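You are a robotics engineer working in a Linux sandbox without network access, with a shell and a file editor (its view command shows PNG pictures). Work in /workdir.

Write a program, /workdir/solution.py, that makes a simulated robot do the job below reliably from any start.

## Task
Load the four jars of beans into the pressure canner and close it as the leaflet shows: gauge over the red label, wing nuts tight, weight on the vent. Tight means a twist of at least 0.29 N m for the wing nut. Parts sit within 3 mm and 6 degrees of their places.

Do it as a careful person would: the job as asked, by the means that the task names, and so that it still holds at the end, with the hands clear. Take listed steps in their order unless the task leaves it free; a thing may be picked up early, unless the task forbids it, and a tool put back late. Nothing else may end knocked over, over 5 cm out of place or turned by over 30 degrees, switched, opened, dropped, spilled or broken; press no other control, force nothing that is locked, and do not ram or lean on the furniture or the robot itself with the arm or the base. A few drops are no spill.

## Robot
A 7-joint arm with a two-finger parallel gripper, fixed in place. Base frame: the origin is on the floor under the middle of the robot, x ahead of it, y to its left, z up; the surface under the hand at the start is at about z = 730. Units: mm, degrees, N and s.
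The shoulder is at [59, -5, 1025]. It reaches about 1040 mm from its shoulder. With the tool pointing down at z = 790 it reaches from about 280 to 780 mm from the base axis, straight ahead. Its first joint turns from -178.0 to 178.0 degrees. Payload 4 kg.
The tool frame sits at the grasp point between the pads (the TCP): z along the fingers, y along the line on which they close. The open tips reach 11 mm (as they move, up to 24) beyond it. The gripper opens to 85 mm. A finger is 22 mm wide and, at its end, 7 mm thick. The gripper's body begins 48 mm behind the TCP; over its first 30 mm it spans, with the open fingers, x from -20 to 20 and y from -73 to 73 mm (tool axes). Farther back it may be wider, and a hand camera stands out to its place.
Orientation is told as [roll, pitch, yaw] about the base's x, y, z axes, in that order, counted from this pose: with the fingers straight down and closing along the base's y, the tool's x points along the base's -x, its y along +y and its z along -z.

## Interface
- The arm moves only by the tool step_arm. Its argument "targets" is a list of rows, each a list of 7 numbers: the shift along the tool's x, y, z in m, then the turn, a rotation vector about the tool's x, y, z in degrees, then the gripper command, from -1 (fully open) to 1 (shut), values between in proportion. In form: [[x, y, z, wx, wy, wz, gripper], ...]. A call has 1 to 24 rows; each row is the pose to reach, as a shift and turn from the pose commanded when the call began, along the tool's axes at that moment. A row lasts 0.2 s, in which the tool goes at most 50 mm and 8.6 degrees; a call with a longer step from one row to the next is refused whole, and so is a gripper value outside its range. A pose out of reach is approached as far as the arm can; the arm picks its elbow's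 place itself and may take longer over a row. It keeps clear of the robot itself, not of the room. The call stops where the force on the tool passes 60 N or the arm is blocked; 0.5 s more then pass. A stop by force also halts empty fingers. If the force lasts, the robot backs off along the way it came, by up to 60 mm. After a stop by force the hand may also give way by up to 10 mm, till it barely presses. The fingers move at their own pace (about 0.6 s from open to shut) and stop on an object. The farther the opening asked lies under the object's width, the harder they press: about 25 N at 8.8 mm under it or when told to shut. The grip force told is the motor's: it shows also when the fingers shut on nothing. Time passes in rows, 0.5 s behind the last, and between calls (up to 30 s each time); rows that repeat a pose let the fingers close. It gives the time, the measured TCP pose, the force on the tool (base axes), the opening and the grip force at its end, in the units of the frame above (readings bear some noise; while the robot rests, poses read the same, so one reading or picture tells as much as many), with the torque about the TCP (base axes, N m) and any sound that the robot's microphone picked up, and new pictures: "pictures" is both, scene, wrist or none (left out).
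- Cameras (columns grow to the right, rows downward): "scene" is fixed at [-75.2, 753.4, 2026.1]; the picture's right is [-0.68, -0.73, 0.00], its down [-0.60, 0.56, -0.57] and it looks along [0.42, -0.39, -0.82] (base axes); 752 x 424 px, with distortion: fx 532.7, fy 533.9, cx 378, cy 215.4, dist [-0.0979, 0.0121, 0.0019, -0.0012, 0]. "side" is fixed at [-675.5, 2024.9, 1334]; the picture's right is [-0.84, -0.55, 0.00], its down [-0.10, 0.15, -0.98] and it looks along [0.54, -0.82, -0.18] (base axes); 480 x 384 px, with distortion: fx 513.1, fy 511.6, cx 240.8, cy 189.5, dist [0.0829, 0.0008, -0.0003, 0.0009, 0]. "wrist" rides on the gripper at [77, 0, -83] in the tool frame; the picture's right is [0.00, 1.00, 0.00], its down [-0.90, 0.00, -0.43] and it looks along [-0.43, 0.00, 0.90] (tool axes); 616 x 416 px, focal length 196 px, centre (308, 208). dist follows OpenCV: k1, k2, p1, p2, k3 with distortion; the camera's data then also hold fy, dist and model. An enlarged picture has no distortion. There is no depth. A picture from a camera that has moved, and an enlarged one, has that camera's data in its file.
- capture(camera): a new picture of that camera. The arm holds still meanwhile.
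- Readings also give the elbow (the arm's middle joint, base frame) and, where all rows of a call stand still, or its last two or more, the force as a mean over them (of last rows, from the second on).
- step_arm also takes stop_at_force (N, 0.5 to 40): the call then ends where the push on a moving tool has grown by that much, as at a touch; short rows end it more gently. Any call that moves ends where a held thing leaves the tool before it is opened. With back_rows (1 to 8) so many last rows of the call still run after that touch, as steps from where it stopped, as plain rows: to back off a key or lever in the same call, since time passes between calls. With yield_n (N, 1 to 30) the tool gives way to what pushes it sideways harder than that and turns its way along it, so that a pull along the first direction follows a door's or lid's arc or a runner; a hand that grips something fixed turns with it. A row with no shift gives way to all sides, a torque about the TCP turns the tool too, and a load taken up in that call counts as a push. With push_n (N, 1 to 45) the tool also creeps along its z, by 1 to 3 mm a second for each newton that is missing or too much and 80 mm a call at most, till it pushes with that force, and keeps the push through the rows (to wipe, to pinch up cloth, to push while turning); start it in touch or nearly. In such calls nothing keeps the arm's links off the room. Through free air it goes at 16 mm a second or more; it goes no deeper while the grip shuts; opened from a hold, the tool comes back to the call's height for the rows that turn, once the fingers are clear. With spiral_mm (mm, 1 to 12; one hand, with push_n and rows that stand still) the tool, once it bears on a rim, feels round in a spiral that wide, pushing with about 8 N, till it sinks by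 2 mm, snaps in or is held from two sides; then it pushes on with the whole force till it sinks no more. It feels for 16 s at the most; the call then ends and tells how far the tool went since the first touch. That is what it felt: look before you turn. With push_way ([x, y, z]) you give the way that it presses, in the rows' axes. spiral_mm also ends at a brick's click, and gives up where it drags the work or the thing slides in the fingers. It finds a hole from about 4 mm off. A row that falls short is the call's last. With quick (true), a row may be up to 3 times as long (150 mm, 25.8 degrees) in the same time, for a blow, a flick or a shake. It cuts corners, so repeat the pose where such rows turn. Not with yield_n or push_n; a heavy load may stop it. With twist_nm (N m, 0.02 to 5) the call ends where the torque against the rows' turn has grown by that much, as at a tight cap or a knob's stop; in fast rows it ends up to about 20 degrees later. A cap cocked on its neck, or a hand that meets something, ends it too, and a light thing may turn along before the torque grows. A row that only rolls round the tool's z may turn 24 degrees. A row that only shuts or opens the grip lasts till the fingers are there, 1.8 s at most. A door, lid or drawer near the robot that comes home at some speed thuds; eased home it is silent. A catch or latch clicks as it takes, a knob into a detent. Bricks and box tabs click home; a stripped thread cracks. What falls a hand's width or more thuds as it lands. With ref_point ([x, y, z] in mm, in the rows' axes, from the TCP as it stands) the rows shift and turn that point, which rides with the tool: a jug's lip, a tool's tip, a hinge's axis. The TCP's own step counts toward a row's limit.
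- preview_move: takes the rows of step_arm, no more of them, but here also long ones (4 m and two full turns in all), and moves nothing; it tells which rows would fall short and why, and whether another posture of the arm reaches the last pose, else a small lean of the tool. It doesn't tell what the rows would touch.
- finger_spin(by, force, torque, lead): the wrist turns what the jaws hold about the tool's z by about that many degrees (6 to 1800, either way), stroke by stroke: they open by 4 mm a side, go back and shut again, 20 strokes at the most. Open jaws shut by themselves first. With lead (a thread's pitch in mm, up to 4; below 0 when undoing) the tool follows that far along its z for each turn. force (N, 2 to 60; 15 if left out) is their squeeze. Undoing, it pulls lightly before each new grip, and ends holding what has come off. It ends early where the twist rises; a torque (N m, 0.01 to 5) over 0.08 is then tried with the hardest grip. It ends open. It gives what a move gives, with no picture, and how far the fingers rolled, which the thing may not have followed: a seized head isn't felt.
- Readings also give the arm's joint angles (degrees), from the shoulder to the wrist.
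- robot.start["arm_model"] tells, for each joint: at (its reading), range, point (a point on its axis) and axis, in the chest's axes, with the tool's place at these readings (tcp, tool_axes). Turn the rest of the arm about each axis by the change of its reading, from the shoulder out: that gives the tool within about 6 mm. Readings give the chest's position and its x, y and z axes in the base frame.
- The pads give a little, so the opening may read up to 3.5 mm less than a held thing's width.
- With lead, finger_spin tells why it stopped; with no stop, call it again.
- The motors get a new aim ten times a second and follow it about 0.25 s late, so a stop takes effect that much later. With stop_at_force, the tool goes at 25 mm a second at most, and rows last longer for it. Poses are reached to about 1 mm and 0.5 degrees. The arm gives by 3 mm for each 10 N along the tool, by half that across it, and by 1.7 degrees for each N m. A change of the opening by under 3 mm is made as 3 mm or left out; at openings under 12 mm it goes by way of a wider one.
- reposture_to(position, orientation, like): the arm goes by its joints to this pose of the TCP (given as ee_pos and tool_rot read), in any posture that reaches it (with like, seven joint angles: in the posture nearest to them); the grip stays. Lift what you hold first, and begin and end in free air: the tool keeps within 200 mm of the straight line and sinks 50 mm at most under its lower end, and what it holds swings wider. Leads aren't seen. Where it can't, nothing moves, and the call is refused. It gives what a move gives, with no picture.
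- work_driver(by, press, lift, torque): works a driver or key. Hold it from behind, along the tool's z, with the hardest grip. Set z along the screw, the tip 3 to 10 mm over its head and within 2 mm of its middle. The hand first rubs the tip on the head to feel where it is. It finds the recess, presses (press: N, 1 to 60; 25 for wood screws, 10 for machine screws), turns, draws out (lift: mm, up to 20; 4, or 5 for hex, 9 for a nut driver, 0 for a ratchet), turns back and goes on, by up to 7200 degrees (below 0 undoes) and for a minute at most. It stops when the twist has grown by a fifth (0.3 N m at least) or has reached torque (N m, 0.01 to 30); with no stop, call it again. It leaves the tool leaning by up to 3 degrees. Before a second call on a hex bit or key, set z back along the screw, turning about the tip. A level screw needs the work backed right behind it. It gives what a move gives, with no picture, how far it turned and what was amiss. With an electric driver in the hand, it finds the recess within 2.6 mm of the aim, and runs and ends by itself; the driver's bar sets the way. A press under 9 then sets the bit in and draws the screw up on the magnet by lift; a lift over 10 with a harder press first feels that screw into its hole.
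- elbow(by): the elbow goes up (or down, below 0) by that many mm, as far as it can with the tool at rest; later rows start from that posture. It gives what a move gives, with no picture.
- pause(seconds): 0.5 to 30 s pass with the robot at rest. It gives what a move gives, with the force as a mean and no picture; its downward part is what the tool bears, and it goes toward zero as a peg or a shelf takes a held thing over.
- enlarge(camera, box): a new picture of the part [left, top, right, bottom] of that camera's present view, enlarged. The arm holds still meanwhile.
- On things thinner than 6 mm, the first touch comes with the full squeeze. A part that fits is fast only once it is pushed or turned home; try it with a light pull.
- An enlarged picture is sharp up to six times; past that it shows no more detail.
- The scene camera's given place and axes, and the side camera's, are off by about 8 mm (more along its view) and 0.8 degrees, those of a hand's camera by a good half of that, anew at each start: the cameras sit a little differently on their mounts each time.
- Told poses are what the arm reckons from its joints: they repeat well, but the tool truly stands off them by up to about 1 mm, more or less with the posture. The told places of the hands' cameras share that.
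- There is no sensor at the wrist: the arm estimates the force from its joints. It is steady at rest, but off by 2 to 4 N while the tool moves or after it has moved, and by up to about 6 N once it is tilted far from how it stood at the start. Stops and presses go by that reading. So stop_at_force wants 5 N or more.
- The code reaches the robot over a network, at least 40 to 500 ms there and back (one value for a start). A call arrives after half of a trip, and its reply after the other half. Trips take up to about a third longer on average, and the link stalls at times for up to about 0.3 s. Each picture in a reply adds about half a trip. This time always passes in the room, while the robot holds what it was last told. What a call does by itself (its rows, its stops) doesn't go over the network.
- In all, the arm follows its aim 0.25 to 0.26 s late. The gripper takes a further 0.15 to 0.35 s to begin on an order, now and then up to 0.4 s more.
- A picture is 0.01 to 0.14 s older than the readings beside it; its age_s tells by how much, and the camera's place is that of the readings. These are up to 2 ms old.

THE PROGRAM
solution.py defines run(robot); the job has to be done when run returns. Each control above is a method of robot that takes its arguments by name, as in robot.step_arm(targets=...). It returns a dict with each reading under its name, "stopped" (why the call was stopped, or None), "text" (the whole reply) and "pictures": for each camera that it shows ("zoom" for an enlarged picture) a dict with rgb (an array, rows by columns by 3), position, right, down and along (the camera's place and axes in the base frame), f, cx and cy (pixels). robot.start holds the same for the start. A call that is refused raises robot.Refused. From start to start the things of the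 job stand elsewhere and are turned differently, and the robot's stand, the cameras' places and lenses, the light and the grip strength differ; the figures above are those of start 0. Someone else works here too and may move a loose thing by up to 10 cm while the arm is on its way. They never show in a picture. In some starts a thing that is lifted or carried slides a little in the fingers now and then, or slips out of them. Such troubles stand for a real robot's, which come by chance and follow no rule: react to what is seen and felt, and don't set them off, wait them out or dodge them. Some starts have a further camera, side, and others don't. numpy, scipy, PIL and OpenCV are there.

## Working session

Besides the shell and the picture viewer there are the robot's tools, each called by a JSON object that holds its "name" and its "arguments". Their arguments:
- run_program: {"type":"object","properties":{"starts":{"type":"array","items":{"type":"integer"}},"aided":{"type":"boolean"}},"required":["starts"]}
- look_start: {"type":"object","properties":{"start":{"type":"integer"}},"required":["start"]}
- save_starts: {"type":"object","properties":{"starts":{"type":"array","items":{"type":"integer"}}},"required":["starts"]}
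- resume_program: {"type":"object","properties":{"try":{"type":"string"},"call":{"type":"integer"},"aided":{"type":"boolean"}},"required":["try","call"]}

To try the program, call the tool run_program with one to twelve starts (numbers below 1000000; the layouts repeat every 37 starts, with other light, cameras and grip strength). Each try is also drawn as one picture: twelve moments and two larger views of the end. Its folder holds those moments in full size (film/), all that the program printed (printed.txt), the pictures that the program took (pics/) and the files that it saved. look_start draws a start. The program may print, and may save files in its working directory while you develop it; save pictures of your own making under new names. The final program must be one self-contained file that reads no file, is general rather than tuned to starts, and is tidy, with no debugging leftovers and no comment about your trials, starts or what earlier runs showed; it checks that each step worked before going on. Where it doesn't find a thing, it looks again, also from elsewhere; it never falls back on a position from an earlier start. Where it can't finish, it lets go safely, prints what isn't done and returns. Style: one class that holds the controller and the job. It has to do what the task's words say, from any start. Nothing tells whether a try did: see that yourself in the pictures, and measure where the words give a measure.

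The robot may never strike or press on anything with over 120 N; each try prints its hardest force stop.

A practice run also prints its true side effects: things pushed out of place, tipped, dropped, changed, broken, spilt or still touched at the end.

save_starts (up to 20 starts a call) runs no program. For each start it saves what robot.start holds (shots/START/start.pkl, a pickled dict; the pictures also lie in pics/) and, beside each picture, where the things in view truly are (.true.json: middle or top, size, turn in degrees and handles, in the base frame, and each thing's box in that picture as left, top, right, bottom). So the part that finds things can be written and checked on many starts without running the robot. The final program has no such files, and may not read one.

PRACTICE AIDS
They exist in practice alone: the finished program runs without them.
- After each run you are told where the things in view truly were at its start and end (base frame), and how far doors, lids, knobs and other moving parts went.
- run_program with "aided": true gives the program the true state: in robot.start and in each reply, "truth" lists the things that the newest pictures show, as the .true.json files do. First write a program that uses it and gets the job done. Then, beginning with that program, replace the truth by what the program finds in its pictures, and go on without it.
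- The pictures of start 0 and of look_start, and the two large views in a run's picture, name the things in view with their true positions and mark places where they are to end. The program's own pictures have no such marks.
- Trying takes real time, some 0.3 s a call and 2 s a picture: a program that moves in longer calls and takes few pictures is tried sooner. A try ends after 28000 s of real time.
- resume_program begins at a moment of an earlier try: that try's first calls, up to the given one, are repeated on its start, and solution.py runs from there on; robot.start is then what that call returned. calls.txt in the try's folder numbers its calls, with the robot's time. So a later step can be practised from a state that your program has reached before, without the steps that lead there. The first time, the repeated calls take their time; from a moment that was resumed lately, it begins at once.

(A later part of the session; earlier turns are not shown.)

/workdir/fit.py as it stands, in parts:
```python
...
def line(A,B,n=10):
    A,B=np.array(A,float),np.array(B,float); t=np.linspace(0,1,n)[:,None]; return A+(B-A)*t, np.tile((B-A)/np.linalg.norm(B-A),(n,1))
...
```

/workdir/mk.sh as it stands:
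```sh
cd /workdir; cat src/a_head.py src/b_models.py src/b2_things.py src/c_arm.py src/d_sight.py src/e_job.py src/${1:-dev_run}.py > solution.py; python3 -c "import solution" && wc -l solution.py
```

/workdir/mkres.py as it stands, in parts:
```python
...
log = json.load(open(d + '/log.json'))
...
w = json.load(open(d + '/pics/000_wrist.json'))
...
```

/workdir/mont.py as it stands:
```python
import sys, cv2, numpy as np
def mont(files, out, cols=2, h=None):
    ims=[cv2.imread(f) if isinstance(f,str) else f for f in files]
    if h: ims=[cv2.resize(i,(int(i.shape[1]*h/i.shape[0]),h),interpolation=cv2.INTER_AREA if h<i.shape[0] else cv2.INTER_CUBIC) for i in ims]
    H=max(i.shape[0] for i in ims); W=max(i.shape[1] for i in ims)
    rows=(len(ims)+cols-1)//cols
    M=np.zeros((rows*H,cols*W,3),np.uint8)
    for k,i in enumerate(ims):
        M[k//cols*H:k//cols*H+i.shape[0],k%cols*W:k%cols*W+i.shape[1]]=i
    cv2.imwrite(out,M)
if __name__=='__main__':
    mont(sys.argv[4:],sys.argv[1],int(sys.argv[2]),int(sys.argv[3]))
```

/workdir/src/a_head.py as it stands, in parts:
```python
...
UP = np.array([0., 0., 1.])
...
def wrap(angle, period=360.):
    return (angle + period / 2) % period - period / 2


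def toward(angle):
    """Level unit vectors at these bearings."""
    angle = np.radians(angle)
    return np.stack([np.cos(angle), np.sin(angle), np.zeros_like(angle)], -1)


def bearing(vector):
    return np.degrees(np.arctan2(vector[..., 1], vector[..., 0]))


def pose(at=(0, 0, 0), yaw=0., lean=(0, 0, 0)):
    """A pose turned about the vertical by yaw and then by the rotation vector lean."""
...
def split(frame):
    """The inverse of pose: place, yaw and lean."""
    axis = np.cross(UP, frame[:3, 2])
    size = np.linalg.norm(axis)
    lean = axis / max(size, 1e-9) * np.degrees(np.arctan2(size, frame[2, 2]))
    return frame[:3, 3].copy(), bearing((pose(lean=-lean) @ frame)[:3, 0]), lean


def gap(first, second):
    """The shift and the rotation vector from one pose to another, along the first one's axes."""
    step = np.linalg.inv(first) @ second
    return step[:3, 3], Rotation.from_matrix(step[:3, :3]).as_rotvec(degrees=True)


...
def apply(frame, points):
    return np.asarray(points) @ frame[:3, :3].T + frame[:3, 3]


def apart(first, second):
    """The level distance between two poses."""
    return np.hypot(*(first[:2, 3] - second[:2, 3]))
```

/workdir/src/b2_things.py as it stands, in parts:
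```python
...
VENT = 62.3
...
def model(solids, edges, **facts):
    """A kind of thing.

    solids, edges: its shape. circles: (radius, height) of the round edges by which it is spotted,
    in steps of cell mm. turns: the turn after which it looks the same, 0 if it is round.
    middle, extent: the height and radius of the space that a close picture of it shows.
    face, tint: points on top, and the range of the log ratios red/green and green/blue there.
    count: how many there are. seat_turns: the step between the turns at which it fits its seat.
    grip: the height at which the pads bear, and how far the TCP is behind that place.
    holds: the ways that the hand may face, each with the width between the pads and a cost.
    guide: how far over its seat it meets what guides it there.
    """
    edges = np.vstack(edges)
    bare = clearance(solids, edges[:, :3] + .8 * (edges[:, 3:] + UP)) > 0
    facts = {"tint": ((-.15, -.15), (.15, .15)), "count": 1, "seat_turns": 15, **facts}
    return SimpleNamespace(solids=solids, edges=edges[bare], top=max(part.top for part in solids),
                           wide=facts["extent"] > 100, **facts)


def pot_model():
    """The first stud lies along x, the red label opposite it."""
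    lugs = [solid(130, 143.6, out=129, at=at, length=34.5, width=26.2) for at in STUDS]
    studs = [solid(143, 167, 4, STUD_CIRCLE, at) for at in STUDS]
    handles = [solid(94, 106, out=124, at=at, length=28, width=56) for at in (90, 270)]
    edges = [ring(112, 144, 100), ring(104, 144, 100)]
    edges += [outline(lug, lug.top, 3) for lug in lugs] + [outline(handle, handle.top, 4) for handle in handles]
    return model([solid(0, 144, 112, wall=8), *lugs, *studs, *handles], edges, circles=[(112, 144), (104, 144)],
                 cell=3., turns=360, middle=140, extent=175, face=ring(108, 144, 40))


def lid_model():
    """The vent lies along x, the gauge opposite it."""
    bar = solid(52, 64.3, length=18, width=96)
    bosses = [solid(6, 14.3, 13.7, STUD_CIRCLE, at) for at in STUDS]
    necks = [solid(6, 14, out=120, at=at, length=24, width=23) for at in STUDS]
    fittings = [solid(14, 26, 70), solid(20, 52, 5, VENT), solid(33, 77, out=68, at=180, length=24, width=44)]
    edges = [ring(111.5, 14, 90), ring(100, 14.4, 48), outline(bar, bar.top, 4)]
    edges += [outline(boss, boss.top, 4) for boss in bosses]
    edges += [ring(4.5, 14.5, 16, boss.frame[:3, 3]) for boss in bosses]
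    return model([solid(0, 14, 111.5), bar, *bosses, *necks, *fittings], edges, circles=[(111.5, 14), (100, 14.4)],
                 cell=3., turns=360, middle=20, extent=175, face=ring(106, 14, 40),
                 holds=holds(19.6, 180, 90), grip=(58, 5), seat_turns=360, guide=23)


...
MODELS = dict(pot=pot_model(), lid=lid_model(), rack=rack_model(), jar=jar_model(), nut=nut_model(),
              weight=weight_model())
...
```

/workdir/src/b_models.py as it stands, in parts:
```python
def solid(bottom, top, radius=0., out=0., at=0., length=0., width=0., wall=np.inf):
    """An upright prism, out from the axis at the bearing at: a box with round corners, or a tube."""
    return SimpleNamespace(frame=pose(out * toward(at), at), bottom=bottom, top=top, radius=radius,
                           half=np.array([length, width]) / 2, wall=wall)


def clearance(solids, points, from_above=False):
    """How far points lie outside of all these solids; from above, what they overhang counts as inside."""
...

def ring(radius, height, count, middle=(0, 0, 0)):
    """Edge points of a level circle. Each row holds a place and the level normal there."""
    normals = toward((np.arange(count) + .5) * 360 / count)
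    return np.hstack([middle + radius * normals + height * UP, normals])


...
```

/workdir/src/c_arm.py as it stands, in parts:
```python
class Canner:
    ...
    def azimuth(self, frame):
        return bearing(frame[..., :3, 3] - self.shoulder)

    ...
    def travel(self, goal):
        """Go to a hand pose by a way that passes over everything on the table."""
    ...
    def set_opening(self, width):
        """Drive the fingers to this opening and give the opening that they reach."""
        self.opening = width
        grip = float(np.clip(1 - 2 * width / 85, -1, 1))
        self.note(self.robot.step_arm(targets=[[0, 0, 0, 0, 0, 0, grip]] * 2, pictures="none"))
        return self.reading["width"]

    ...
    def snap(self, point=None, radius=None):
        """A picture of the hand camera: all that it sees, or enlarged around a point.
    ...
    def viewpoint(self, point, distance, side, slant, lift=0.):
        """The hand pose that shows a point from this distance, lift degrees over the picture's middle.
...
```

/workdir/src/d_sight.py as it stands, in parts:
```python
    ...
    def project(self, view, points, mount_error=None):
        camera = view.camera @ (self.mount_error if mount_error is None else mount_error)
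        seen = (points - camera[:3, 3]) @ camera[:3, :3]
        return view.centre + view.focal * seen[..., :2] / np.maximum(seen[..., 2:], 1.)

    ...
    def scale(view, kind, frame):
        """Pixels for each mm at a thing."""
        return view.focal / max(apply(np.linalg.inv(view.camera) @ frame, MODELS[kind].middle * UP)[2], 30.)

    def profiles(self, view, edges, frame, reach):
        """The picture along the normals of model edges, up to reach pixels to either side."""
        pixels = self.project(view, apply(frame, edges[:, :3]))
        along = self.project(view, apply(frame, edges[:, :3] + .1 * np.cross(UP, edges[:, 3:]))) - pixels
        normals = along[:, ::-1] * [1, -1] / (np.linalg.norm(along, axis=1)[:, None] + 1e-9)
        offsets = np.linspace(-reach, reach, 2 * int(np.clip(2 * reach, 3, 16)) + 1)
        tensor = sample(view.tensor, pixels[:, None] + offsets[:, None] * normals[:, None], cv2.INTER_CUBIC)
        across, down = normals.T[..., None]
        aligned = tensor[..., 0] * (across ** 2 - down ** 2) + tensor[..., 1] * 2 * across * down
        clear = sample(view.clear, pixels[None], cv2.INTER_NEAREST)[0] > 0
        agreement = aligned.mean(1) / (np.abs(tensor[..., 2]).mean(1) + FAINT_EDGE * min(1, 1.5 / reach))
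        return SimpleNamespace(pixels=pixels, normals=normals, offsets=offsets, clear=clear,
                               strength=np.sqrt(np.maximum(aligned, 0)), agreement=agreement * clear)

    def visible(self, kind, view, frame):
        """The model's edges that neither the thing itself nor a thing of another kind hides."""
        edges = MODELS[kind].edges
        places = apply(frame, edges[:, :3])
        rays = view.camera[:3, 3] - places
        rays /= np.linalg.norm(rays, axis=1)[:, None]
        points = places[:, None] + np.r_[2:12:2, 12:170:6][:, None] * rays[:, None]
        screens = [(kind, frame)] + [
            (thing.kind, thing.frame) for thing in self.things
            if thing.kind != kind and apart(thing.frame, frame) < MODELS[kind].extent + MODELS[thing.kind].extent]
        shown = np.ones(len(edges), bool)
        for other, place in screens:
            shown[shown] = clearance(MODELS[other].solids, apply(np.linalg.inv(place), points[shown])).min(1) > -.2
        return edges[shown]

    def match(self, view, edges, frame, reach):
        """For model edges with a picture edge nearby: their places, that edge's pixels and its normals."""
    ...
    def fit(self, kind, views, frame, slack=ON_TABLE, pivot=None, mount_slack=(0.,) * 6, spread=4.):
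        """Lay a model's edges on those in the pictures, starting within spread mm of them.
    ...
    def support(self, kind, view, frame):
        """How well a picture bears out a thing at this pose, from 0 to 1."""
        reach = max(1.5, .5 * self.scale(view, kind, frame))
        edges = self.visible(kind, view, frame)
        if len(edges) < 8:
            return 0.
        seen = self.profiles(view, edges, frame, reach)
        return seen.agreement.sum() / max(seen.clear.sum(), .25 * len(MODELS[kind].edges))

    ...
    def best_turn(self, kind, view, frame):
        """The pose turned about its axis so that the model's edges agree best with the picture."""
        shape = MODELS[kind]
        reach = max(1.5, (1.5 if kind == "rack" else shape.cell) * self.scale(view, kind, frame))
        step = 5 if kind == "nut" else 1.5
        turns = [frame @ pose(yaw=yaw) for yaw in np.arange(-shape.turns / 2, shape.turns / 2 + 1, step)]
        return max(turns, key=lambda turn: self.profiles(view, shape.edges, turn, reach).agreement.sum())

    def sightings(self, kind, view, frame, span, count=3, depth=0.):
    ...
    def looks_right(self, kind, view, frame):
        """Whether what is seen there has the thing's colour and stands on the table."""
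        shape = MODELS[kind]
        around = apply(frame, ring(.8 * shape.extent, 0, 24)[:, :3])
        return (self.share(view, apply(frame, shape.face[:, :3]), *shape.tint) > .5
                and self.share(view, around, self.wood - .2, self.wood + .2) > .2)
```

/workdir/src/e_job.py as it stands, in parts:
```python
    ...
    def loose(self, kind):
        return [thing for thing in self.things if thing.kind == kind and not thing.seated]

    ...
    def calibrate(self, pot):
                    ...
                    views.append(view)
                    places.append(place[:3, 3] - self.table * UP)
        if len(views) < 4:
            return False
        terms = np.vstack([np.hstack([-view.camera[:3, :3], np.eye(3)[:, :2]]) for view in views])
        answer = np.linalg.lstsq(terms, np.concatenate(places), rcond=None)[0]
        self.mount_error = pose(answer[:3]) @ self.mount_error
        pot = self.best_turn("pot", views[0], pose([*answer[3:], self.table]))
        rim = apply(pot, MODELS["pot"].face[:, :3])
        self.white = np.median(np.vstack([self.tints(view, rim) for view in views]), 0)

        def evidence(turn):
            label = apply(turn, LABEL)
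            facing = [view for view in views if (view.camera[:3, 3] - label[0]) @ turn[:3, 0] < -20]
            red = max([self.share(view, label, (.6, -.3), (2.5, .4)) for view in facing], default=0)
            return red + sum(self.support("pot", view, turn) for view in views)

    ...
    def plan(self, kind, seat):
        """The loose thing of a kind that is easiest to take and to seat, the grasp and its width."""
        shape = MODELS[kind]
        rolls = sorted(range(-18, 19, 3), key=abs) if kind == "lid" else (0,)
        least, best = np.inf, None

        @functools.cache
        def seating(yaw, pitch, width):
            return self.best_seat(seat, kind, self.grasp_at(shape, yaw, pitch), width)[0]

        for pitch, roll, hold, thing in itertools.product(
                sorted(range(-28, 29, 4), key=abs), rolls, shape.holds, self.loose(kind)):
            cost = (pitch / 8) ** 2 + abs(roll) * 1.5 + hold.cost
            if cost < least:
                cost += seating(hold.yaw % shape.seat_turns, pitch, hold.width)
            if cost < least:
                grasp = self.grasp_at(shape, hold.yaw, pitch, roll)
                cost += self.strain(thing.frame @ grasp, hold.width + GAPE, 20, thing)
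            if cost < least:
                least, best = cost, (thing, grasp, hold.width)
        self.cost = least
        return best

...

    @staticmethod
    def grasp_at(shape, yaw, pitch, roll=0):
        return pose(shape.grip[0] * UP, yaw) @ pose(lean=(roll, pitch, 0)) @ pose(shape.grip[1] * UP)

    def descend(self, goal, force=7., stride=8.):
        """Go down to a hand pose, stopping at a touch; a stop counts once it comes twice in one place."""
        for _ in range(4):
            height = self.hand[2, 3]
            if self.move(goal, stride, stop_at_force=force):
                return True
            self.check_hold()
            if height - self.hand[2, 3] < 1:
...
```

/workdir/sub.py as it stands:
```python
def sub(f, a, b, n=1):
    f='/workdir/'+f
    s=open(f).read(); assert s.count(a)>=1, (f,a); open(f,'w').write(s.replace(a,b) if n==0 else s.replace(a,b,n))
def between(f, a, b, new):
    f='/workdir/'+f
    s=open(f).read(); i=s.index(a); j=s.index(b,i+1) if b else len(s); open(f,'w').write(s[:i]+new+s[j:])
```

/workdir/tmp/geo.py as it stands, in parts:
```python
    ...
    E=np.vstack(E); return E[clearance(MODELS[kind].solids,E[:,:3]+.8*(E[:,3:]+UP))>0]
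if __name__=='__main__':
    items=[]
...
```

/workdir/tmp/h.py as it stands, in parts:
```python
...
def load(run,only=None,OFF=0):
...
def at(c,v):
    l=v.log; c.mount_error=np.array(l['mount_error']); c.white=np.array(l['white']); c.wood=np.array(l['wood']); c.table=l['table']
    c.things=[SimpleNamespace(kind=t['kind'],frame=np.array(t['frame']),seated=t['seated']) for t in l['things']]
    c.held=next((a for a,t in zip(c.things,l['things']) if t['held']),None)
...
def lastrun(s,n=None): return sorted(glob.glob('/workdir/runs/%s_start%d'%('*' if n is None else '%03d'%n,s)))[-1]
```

View /workdir/tmp/a.png

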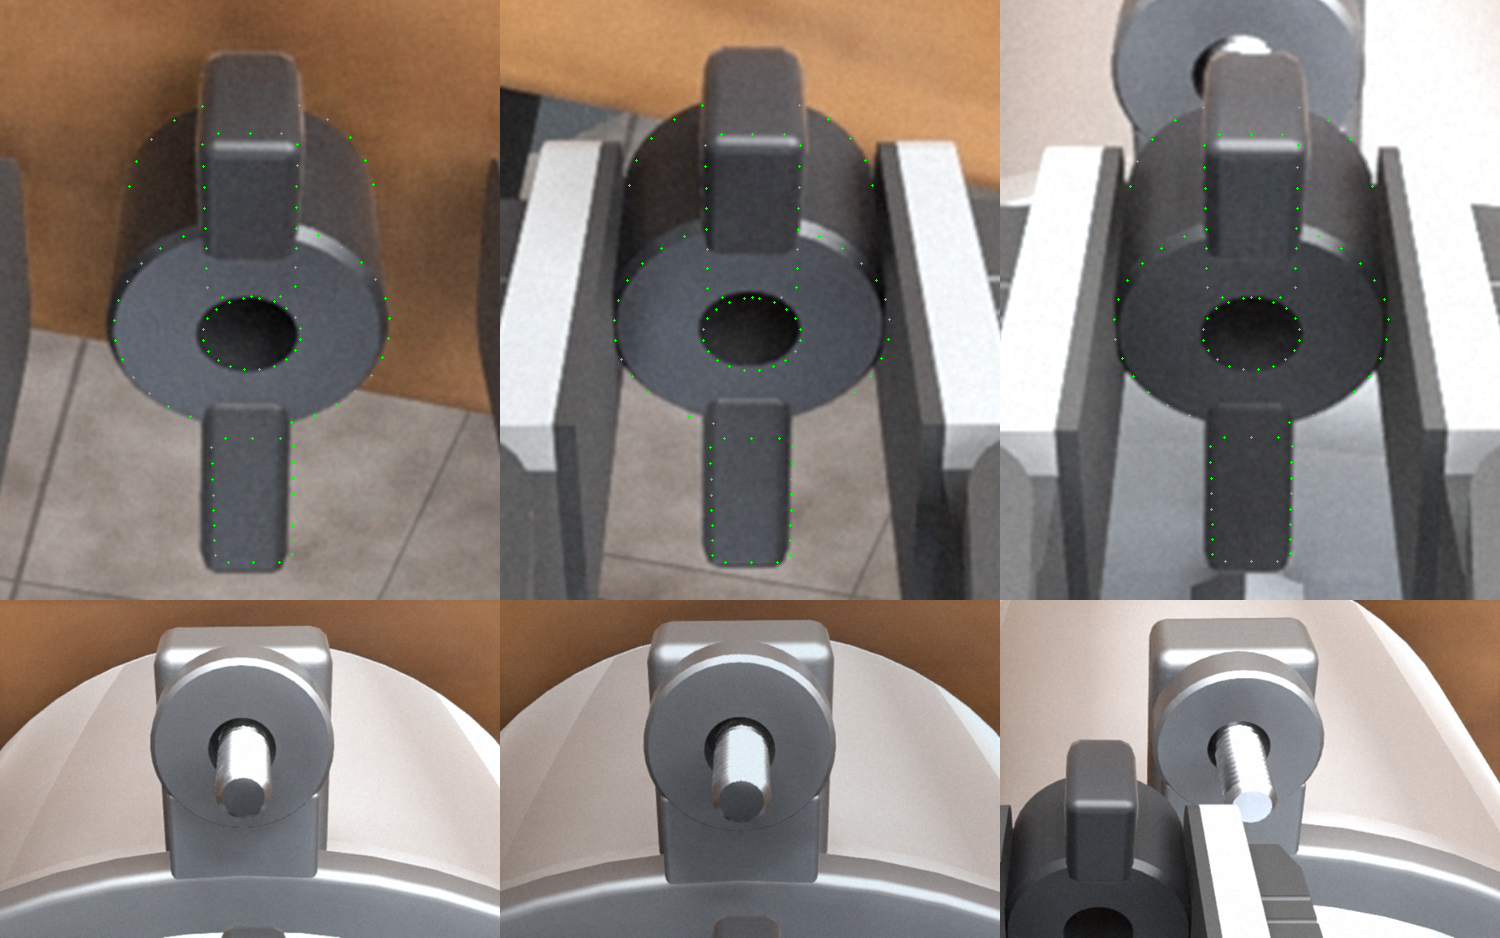

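```bash
cd /workdir; cat > tmp/e3.py <<'EOF'
def experiment(c):
    lid = [t for t in c.things if t.kind == 'lid'][0]; lid.seated = True
    c.set_opening(85)
    nut = max(c.loose('nut'), key=lambda t: t.frame[0, 3] - t.frame[1, 3]); w = c.loose('weight')[0]
    for name, p, R, views in (('nut', apply(nut.frame, [0,0,12]), 28, [(bearing(nut.frame[:3,1]), 55), (bearing(-nut.frame[:3,1]), 55), (bearing(-nut.frame[:3,0]), 50), (0, 20), (-100, 30)]),
                    ('weight', apply(w.frame, [0,0,20]), 28, [(-60, 55), (0, 50), (-130, 45), (0, 15)]),
                    ('stud', apply(lid.frame, [*(133*toward(240.))[:2],22]), 25, [(-40, 55), (-140, 55), (-90, 30), (60, 20)]),
                    ('vent', apply(lid.frame, [VENT,0,40]), 25, [(-70, 55), (70, 55), (0, 35), (-130, 25)])):
        for b, slant in views:
            h = c.viewpoint(p, 190, wrap(b - bearing(p - c.shoulder)), slant, 22)
            if abs(wrap(split(h)[1] - c.azimuth(h))) > 150 or h[2,3] < 775: print('skip', name, b); continue
            c.travel(h); c.snap(p, R); c.log[-1]['tag'] = name
EOF
python3 mkres.py 020 257 tmp/e3.py
```

```text
1131 solution.py
```

{"name": "resume_program", "arguments": {"try": "020_start0", "call": 256, "aided": true}}

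```text
start 0: the program ran to its end; ended at 564 s after 76 calls; force stops 0; side effects: none; picture: runs/025_start0/film.png
truly, at the start (base frame, mm): canner pot middle [577.0, 65.0, 813.0], turned -90.0 degrees; jar rack middle [585.0, 339.0, 792.0], turned -86.0 degrees; bean jar middle [437.0, 503.0, 782.0], turned 96.0 degrees; bean jar middle [399.0, 99.0, 782.0], turned -88.0 degrees; bean jar middle [388.0, 329.0, 782.0], turned 128.0 degrees; bean jar middle [388.0, 215.0, 782.0], turned 66.0 degrees; canner lid middle [616.0, -240.0, 768.0], turned -101.0 degrees; vent weight middle [375.0, -274.0, 750.0], turned -52.0 degrees; wing nut middle [414.0, -49.0, 742.0], turned 86.0 degrees; wing nut middle [353.0, -100.0, 742.0], turned -166.0 degrees; wing nut middle [421.0, -160.0, 742.0], turned 42.0 degrees
truly, at the end (base frame, mm): canner pot middle [577.0, 65.0, 813.0], turned -90.0 degrees; canner lid middle [577.0, 65.0, 906.0], turned -90.0 degrees; vent weight middle [375.0, -274.0, 750.0], turned -52.0 degrees; wing nut middle [414.0, -49.0, 742.0], turned 86.0 degrees; wing nut middle [353.0, -100.0, 742.0], turned -166.0 degrees; wing nut middle [421.0, -160.0, 742.0], turned 42.0 degrees
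DONE 564.0
```

```bash
cd /workdir && cat $(ls -d runs/*_start0 | tail -1)/dev.txt | cut -c1-160; cd tmp; cat > q.py <<'EOF'
from h import *
c,V,T=load(lastrun(0))
ims=[]
for v in V:
    at(c,v); k=v.tag
    lid=[t for t in c.things if t.kind=='lid'][0].frame
    if k=='nut': F=max(c.loose('nut'), key=lambda t: t.frame[0, 3] - t.frame[1, 3]).frame; F=c.fit('nut',[w for w in V if w.tag==k],F)
    if k=='weight': F=c.loose('weight')[0].frame; F=c.fit('weight',[w for w in V if w.tag==k],F)
    if k=='stud': F=lid@pose(133*toward(240.)+10*UP)
    if k=='vent': F=lid@pose([VENT,0,20])
    u=c.project(v,apply(F,[0,0,15])); s=c.scale(v,'nut',F)
    ims.append(cv2.warpAffine(v.rgb[...,::-1],np.array([[6/s,0,180-u[0]*6/s],[0,6/s,180-u[1]*6/s]]),(360,360),flags=cv2.INTER_CUBIC))
while len(ims)%5: ims.append(ims[0]*0)
cv2.imwrite('a.png',np.vstack([np.hstack(ims[i:i+5]) for i in range(0,len(ims),5)]))
EOF
rm a.png; python3 q.py
```

```text
   1 skip nut 132.6094680706154
DONE
```

View /workdir/tmp/a.png

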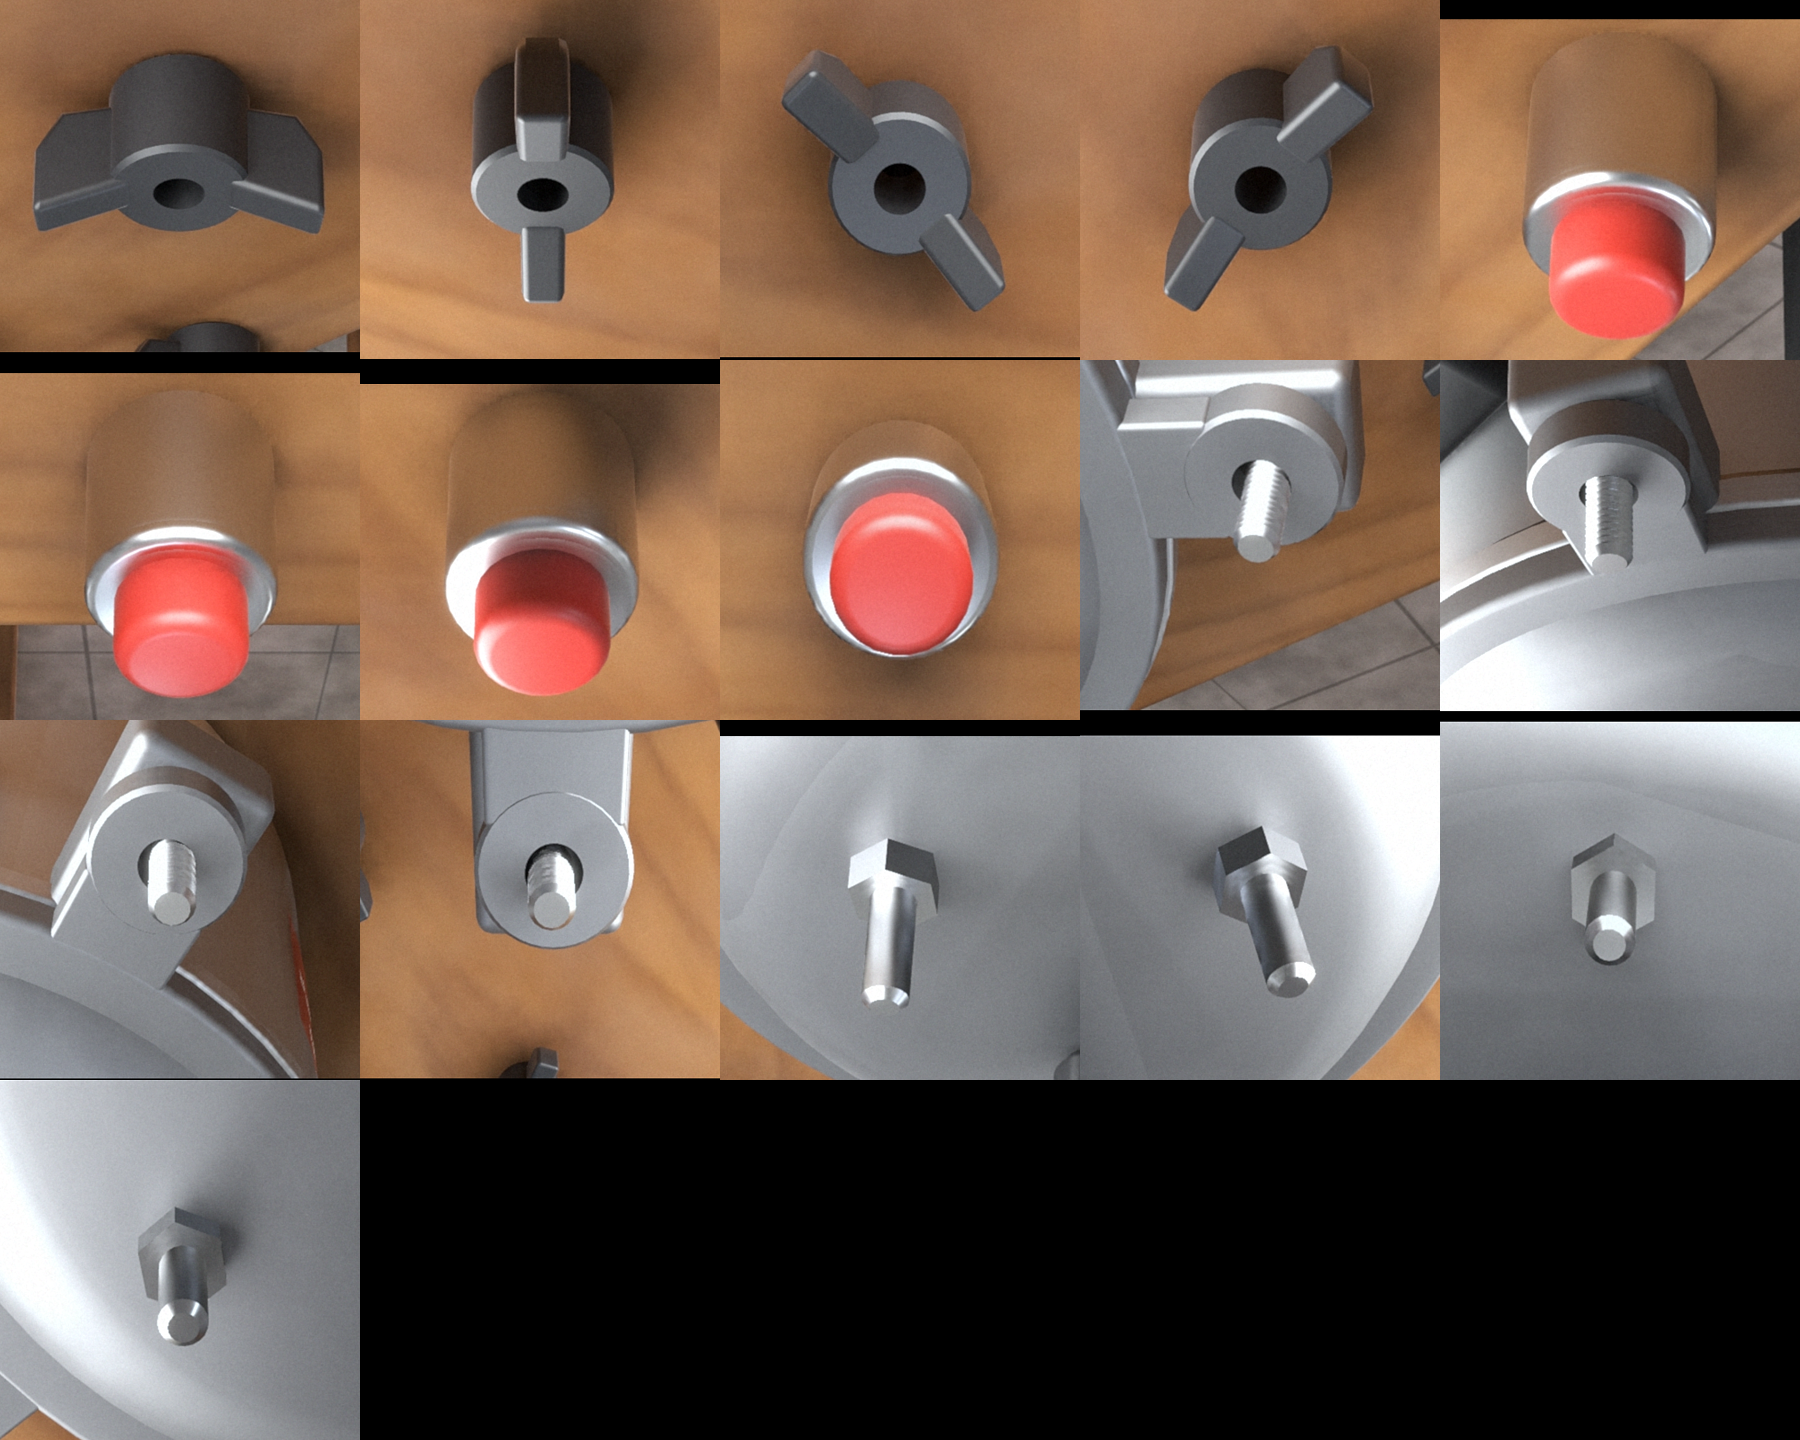

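```bash
cd /workdir; cp -r src /tmp/src_bak1; python3 - <<'EOF'
from sub import *
between('src/b_models.py','def ring(','@functools','''def edge_rows(places, first, second, soft=False):
    """Edge points. Each row holds a place, the normals of the two faces that meet there, and
    whether the edge is soft, which is to say that it shows only as part of the outline."""
    places, first, second = np.broadcast_arrays(places, first, second)
    return np.hstack([places, first, second, np.full((len(places), 1), soft)])


def put(frame, edges):
    """Edge points carried into a frame."""
    turn = frame[:3, :3].T
    return np.hstack([apply(frame, edges[:, :3]), edges[:, 3:6] @ turn, edges[:, 6:9] @ turn, edges[:, 9:]])


def circle(radius, height, count):
    return radius * toward((np.arange(count) + .5) * 360 / count) + height * UP


def ring(radius, height, count, middle=(0, 0, 0)):
    """Edge points of a level circle."""
    return edge_rows(middle + circle(radius, height, count), circle(1, 0, count), UP)


def stations(start, end, spacing):
    """Points spread along a line."""
    count = max(1, int(np.linalg.norm(np.subtract(end, start)) / spacing))
    return np.linspace(start, end, 2 * count + 1)[1::2]


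def outline(part, height, spacing):
    """Edge points around a box."""
    corners = np.array([(1, -1, 0), (1, 1, 0), (-1, 1, 0), (-1, -1, 0)]) * [*part.half, 0] + height * UP
    return put(part.frame, np.vstack([
        edge_rows(stations(corners[side], corners[(side + 1) % 4], spacing), toward(90. * side), UP)
        for side in range(4)]))


def contour(profile):
    """The corners of a line of (x, z) pairs that runs anticlockwise, and the normals of its stretches."""
    corners = np.insert(np.array(profile, float), 1, 0, axis=1)
    normals = np.cross(np.diff(corners, axis=0), [0, 1, 0])
    return corners, -normals / np.linalg.norm(normals, axis=1)[:, None]


def lathe(profile, spacing, count=36):
    """Soft edge points of a round body with this profile of (radius, height) pairs, from the bottom up."""
    corners, normals = contour(profile)
    left, right = (apply(pose(yaw=side * 180 / count), normals) for side in (1, -1))
    edges = [edge_rows(corners[1:-1], normals[:-1], normals[1:], True)]
    edges += [edge_rows(stations(start, end, spacing), *faces, True)
              for start, end, *faces in zip(corners, corners[1:], left, right)
              if np.linalg.norm(end - start) > spacing]
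    return np.vstack([put(pose(yaw=yaw), np.vstack(edges)) for yaw in np.arange(count) * 360 / count])


def slab(profile, thickness, spacing):
    """Soft edge points of an upright plate with this profile of (x, z) pairs."""
    corners, normals = contour(profile)
    half = np.array([0, thickness / 2, 0])
    edges = [edge_rows(stations(corner - .8 * half, corner + .8 * half, spacing / 2), *faces, True)
             for corner, *faces in zip(corners[1:], normals, normals[1:])]
    edges += [edge_rows(stations(start, end, spacing) + side, normal, side, True)
              for start, end, normal in zip(corners, corners[1:], normals) for side in (half, -half)]
    return np.vstack(edges)


''')
between('src/b2_things.py','    edges = np.vstack(edges)\n','    facts =','''    edges = np.vstack(edges)
    bare = (edges[:, 9] > 0) | (clearance(solids, edges[:, :3] + .8 * (edges[:, 3:6] + edges[:, 6:9])) > 0)
''')
sub('src/b2_things.py','edges += [outline(boss, boss.top, 4) for boss in bosses]\n    edges += [ring(4.5, 14.5, 16, boss.frame[:3, 3]) for boss in bosses]','edges += [ring(radius, 14.5, 20, boss.frame[:3, 3]) for boss in bosses for radius in (13.7, 4.7)]')
s=open('/workdir/src/b2_things.py').read(); s=s.replace('face=ring(','face=circle('); open('/workdir/src/b2_things.py','w').write(s)
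sub('src/d_sight.py','edges[:, :3] + .1 * np.cross(UP, edges[:, 3:])','edges[:, :3] + .1 * np.cross(edges[:, 3:6], edges[:, 6:9])')
between('src/d_sight.py','    def visible(','        places = apply','''    @staticmethod
    def facing(kind, view, frame):
        """The model's sharp edges, and those of its soft ones that lie on its outline."""
        edges = MODELS[kind].edges
        rays = apply(np.linalg.inv(frame), view.camera[:3, 3]) - edges[:, :3]
        return edges[(edges[:, 9] == 0) | ((rays * edges[:, 3:6]).sum(1) * (rays * edges[:, 6:9]).sum(1) < 0)]

    def visible(self, kind, view, frame):
        """The model's edges that neither the thing itself nor a thing of another kind hides."""
        edges = self.facing(kind, view, frame)
''')
sub('src/d_sight.py','.25 * len(MODELS[kind].edges))','.25 * len(self.facing(kind, view, frame)))')
sub('src/d_sight.py','''        return max(turns, key=lambda turn: self.profiles(view, shape.edges, turn, reach).agreement.sum())''','''        return max(turns, key=lambda turn: self.profiles(
            view, self.facing(kind, view, turn), turn, reach).agreement.mean())''')
sub('src/d_sight.py','apply(frame, ring(.8 * shape.extent, 0, 24)[:, :3])','apply(frame, circle(.8 * shape.extent, 0, 24))')
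sub('src/d_sight.py','shape.face[:, :3]','shape.face')
sub('src/e_job.py','MODELS["pot"].face[:, :3]','MODELS["pot"].face')
EOF
cd tmp; cat > shp.py <<'EOF'
"parametric shape refinement"
from h import *
def refine(c,items,build,p0,names,iters=(1.2,.8,.5,.4,.3),prior=1.):
    "items: (view, frame); build(p)->(solids, edges)"
    p=np.array(p0,float); n=len(p); fr=[F.copy() for v,F in items]
    for w in iters:
        S,E=build(p); E=np.vstack(E); idx=np.arange(len(E))
        dE=[(np.vstack(build(p+.01*e)[1])[:,:3]-E[:,:3])/.01 if len(np.vstack(build(p+.01*e)[1]))==len(E) else -(np.vstack(build(p-.01*e)[1])[:,:3]-E[:,:3])/.01 for e in np.eye(n)]
        MODELS['x']=SimpleNamespace(solids=S,edges=np.c_[E,idx],middle=15,extent=45)
        H=np.eye(n)/prior**2; g=(p-p0)/prior**2; keep=[]; rr=[]
        for i,(v,F0) in enumerate(items):
            at(c,v); c.things=[]; F=fr[i]; Ev=c.visible('x',v,F); sc=c.scale(v,'x',F)
            pts,pix,nor=c.match(v,Ev,F,max(1.5,w*sc)); ii=np.array([Ev[np.argmin(np.linalg.norm(Ev[:,:3]-q,axis=1)),10] for q in pts]).astype(int)
            f=lambda P,G=F:((c.project(v,apply(G,P))-pix)*nor).sum(1)/sc
            r=f(pts); J=np.array([(f(pts+.01*d[ii])-r)/.01 for d in dE]+[(f(pts,F@d)-r)/.01 for d in (pose((.01,0,0)),pose((0,.01,0)),pose((0,0,.01)),pose(yaw=.01))]).T
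            W=1/.2/np.sqrt(1+(r/(w/3))**2)*np.sqrt(min(1,40/len(r))); J=J*W[:,None]; A=J.T@J; b=J.T@(r*W)
            d0=np.r_[gap(F0,F)[0],gap(F0,F)[1][2]]; Pr=np.diag([1/.4**2]*3+[1/3**2]); A[n:,n:]+=Pr; b[n:]+=Pr@d0
            K=np.linalg.inv(A[n:,n:]); H+=A[:n,:n]-A[:n,n:]@K@A[n:,:n]; g+=b[:n]-A[:n,n:]@K@b[n:]; keep.append((K,A[n:,:n],b[n:])); rr.append(np.median(abs(r)))
        x=-np.linalg.solve(H,g); p=p+x
        for i,(K,B,b) in enumerate(keep): d=-K@(b+B@x); fr[i]=fr[i]@pose(d[:3],d[3])
    print(' '.join('%s=%.2f(%.2f)'%t for t in zip(names,p,np.sqrt(np.diag(np.linalg.inv(H))))), 'res',np.round(rr,2)); print('  shifts',np.mean([gap(F0,F)[0] for (v,F0),F in zip(items,fr)],0))
    ims=[]
    for (v,_),F in zip(items,fr):
        at(c,v); c.things=[]; u=c.project(v,apply(F,[0,0,15])); s=6/c.scale(v,'x',F)
        im=cv2.warpAffine(v.rgb[...,::-1],np.array([[s,0,180-u[0]*s],[0,s,180-u[1]*s]]),(360,360),flags=cv2.INTER_CUBIC)
        for q in (c.project(v,apply(F,c.visible('x',v,F)[:,:3]))-u)*s+180: cv2.circle(im,tuple(np.round(q).astype(int)),1,(0,255,0),-1)
        ims.append(im)
    return ims
def show(ims,n=5):
    while len(ims)%n: ims.append(ims[0]*0)
    cv2.imwrite('a.png',np.vstack([np.hstack(ims[i:i+n]) for i in range(0,len(ims),n)]))
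def nut(p):
    R,H,h,x0,z0,x1,z1,x2,z2,z3,t=p
    wing=slab([(11.7,z0),(x0,z0+.01),(x1,z1),(x2,z2),(7.5,z3)],t,2)
    S=[solid(0,17.3,11.4)]+[solid(b,tp,out=o,at=a,length=l,width=6) for a in (0,180) for b,tp,o,l in ((6,18.5,15,8),(10,21,20.5,5))]
    return S,[lathe([(0,0),(R,0),(R,H),(0,H)],3),ring(h,18,20),wing,put(pose(yaw=180.),wing)]
def weight(p):
    R,H,r,T,a,b=p
    return [solid(0,24,15.5),solid(24,37,10.6)],[lathe([(0,0),(R,0),(R,H-a),(R-.3*a,H-.3*a),(R-a,H),(r,H),(r,T-b),(r-.3*b,T-.3*b),(r-b,T),(0,T)],3)]
def stud(p):
    r,T,R,ch,h,z,B=p
    return [solid(0,z-.5,B-.3,wall=B-h-.6),solid(0,T-ch-.3,R-.3)],[ring(r,T,16),lathe([(R,z),(R,T-ch),(r,T)],2),ring(h,z,20),lathe([(B,z-7),(B,z-.3),(0,z-.3)],30)]
def vent(p):
    r,T,R,ch,hx,z,yaw=p
    return [solid(0,z-.3,hx-.5),solid(0,T-ch-.3,R-.3)],[ring(r,T,16),lathe([(R,z),(R,T-ch),(r,T)],2)]+[put(pose(yaw=yaw+60*k),edge_rows(stations((hx,-3.5,z),(hx,3.5,z),1.7),toward(0.),UP)) for k in range(6)]
if __name__=='__main__':
    c,V,T=load(lastrun(0,25)); at(c,V[0]); lid=[t for t in c.things if t.kind=='lid'][0].frame
    N=max(c.loose('nut'), key=lambda t: t.frame[0, 3] - t.frame[1, 3]).frame; Wt=c.loose('weight')[0].frame
    G=lambda k:[v for v in V if v.tag==k]
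    N=c.fit('nut',G('nut'),N); Wt=c.fit('weight',G('weight'),Wt)
    _,V2,_=load(lastrun(0,24),lambda l:l['call']<46,256); at(c,V[0]); 
    H=[v for v in V2 if v.log['call'] in (11,14)]; NH=[min([np.array(t['frame']) for t in v.log['things'] if t['kind']=='nut'],key=lambda F:apart(F,v.hand)) for v in H]
    ims=refine(c,[(v,N) for v in G('nut')]+list(zip(H,NH)),nut,[11.7,17.6,4.2,19.5,5,23.7,10,23.7,23.7,18,7],'R H hole x0 z0 x1 z1 x2 z2 z3 t'.split())[:5]
    ims+=refine(c,[(v,Wt) for v in G('weight')],weight,[16,26,11,40,2,3],'R H r T a b'.split())[1:3]
    ims+=refine(c,[(v,lid@pose(133*toward(240.))) for v in G('stud')]+[(v,lid@pose((133,0,0))) for v in V2 if v.log['call'] in (34,36,42)],stud,[2.7,29,4,1.3,4.8,14.5,13.8],'r T R ch h z B'.split())[:5]
    ims+=refine(c,[(v,lid@pose((VENT,0,20))) for v in G('vent')],vent,[2.5,32,4,1.5,7,10,0],'r T R ch hx z yaw'.split())[:3]
    show(ims)
EOF
rm a.png; python3 shp.py
```

```text
R=11.79(0.05) H=17.40(0.12) hole=4.25(0.04) x0=19.05(0.28) z0=4.93(0.19) x1=23.57(0.15) z1=10.31(0.34) x2=23.73(0.09) z2=23.17(0.14) z3=17.17(0.24) t=7.46(0.08) res [0.07 0.14 0.1  0.06 0.08 0.07]
  shifts [ 0.07  0.19 -0.06]Traceback (most recent call last):
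  File "/workdir/tmp/shp.py", line 54, in <module>
    ims+=refine(c,[(v,Wt) for v in G('weight')],weight,[16,26,11,40,2,3],'R H r T a b'.split())[1:3]
         ~~~~~~^^^^^^^^^^^^^^^^^^^^^^^^^^^^^^^^^^^^^^^^^^^^^^^^^^^^^^^^^^^^^^^^^^^^^^^^^^^^^^^^
  File "/workdir/tmp/shp.py", line 8, in refine
    dE=[(np.vstack(build(p+.01*e)[1])[:,:3]-E[:,:3])/.01 if len(np.vstack(build(p+.01*e)[1]))==len(E) else -(np.vstack(build(p-.01*e)[1])[:,:3]-E[:,:3])/.01 for e in np.eye(n)]
                                                                                                             ~~~~~~~~~~~~~~~~~~~~~~~~~~~~~~~~~~^~~~~~~~
ValueError: operands could not be broadcast together with shapes (972,3) (936,3) 
```

View /workdir/tmp/a.png

```text
The path /workdir/tmp/a.png does not exist. Please provide a valid path.
```

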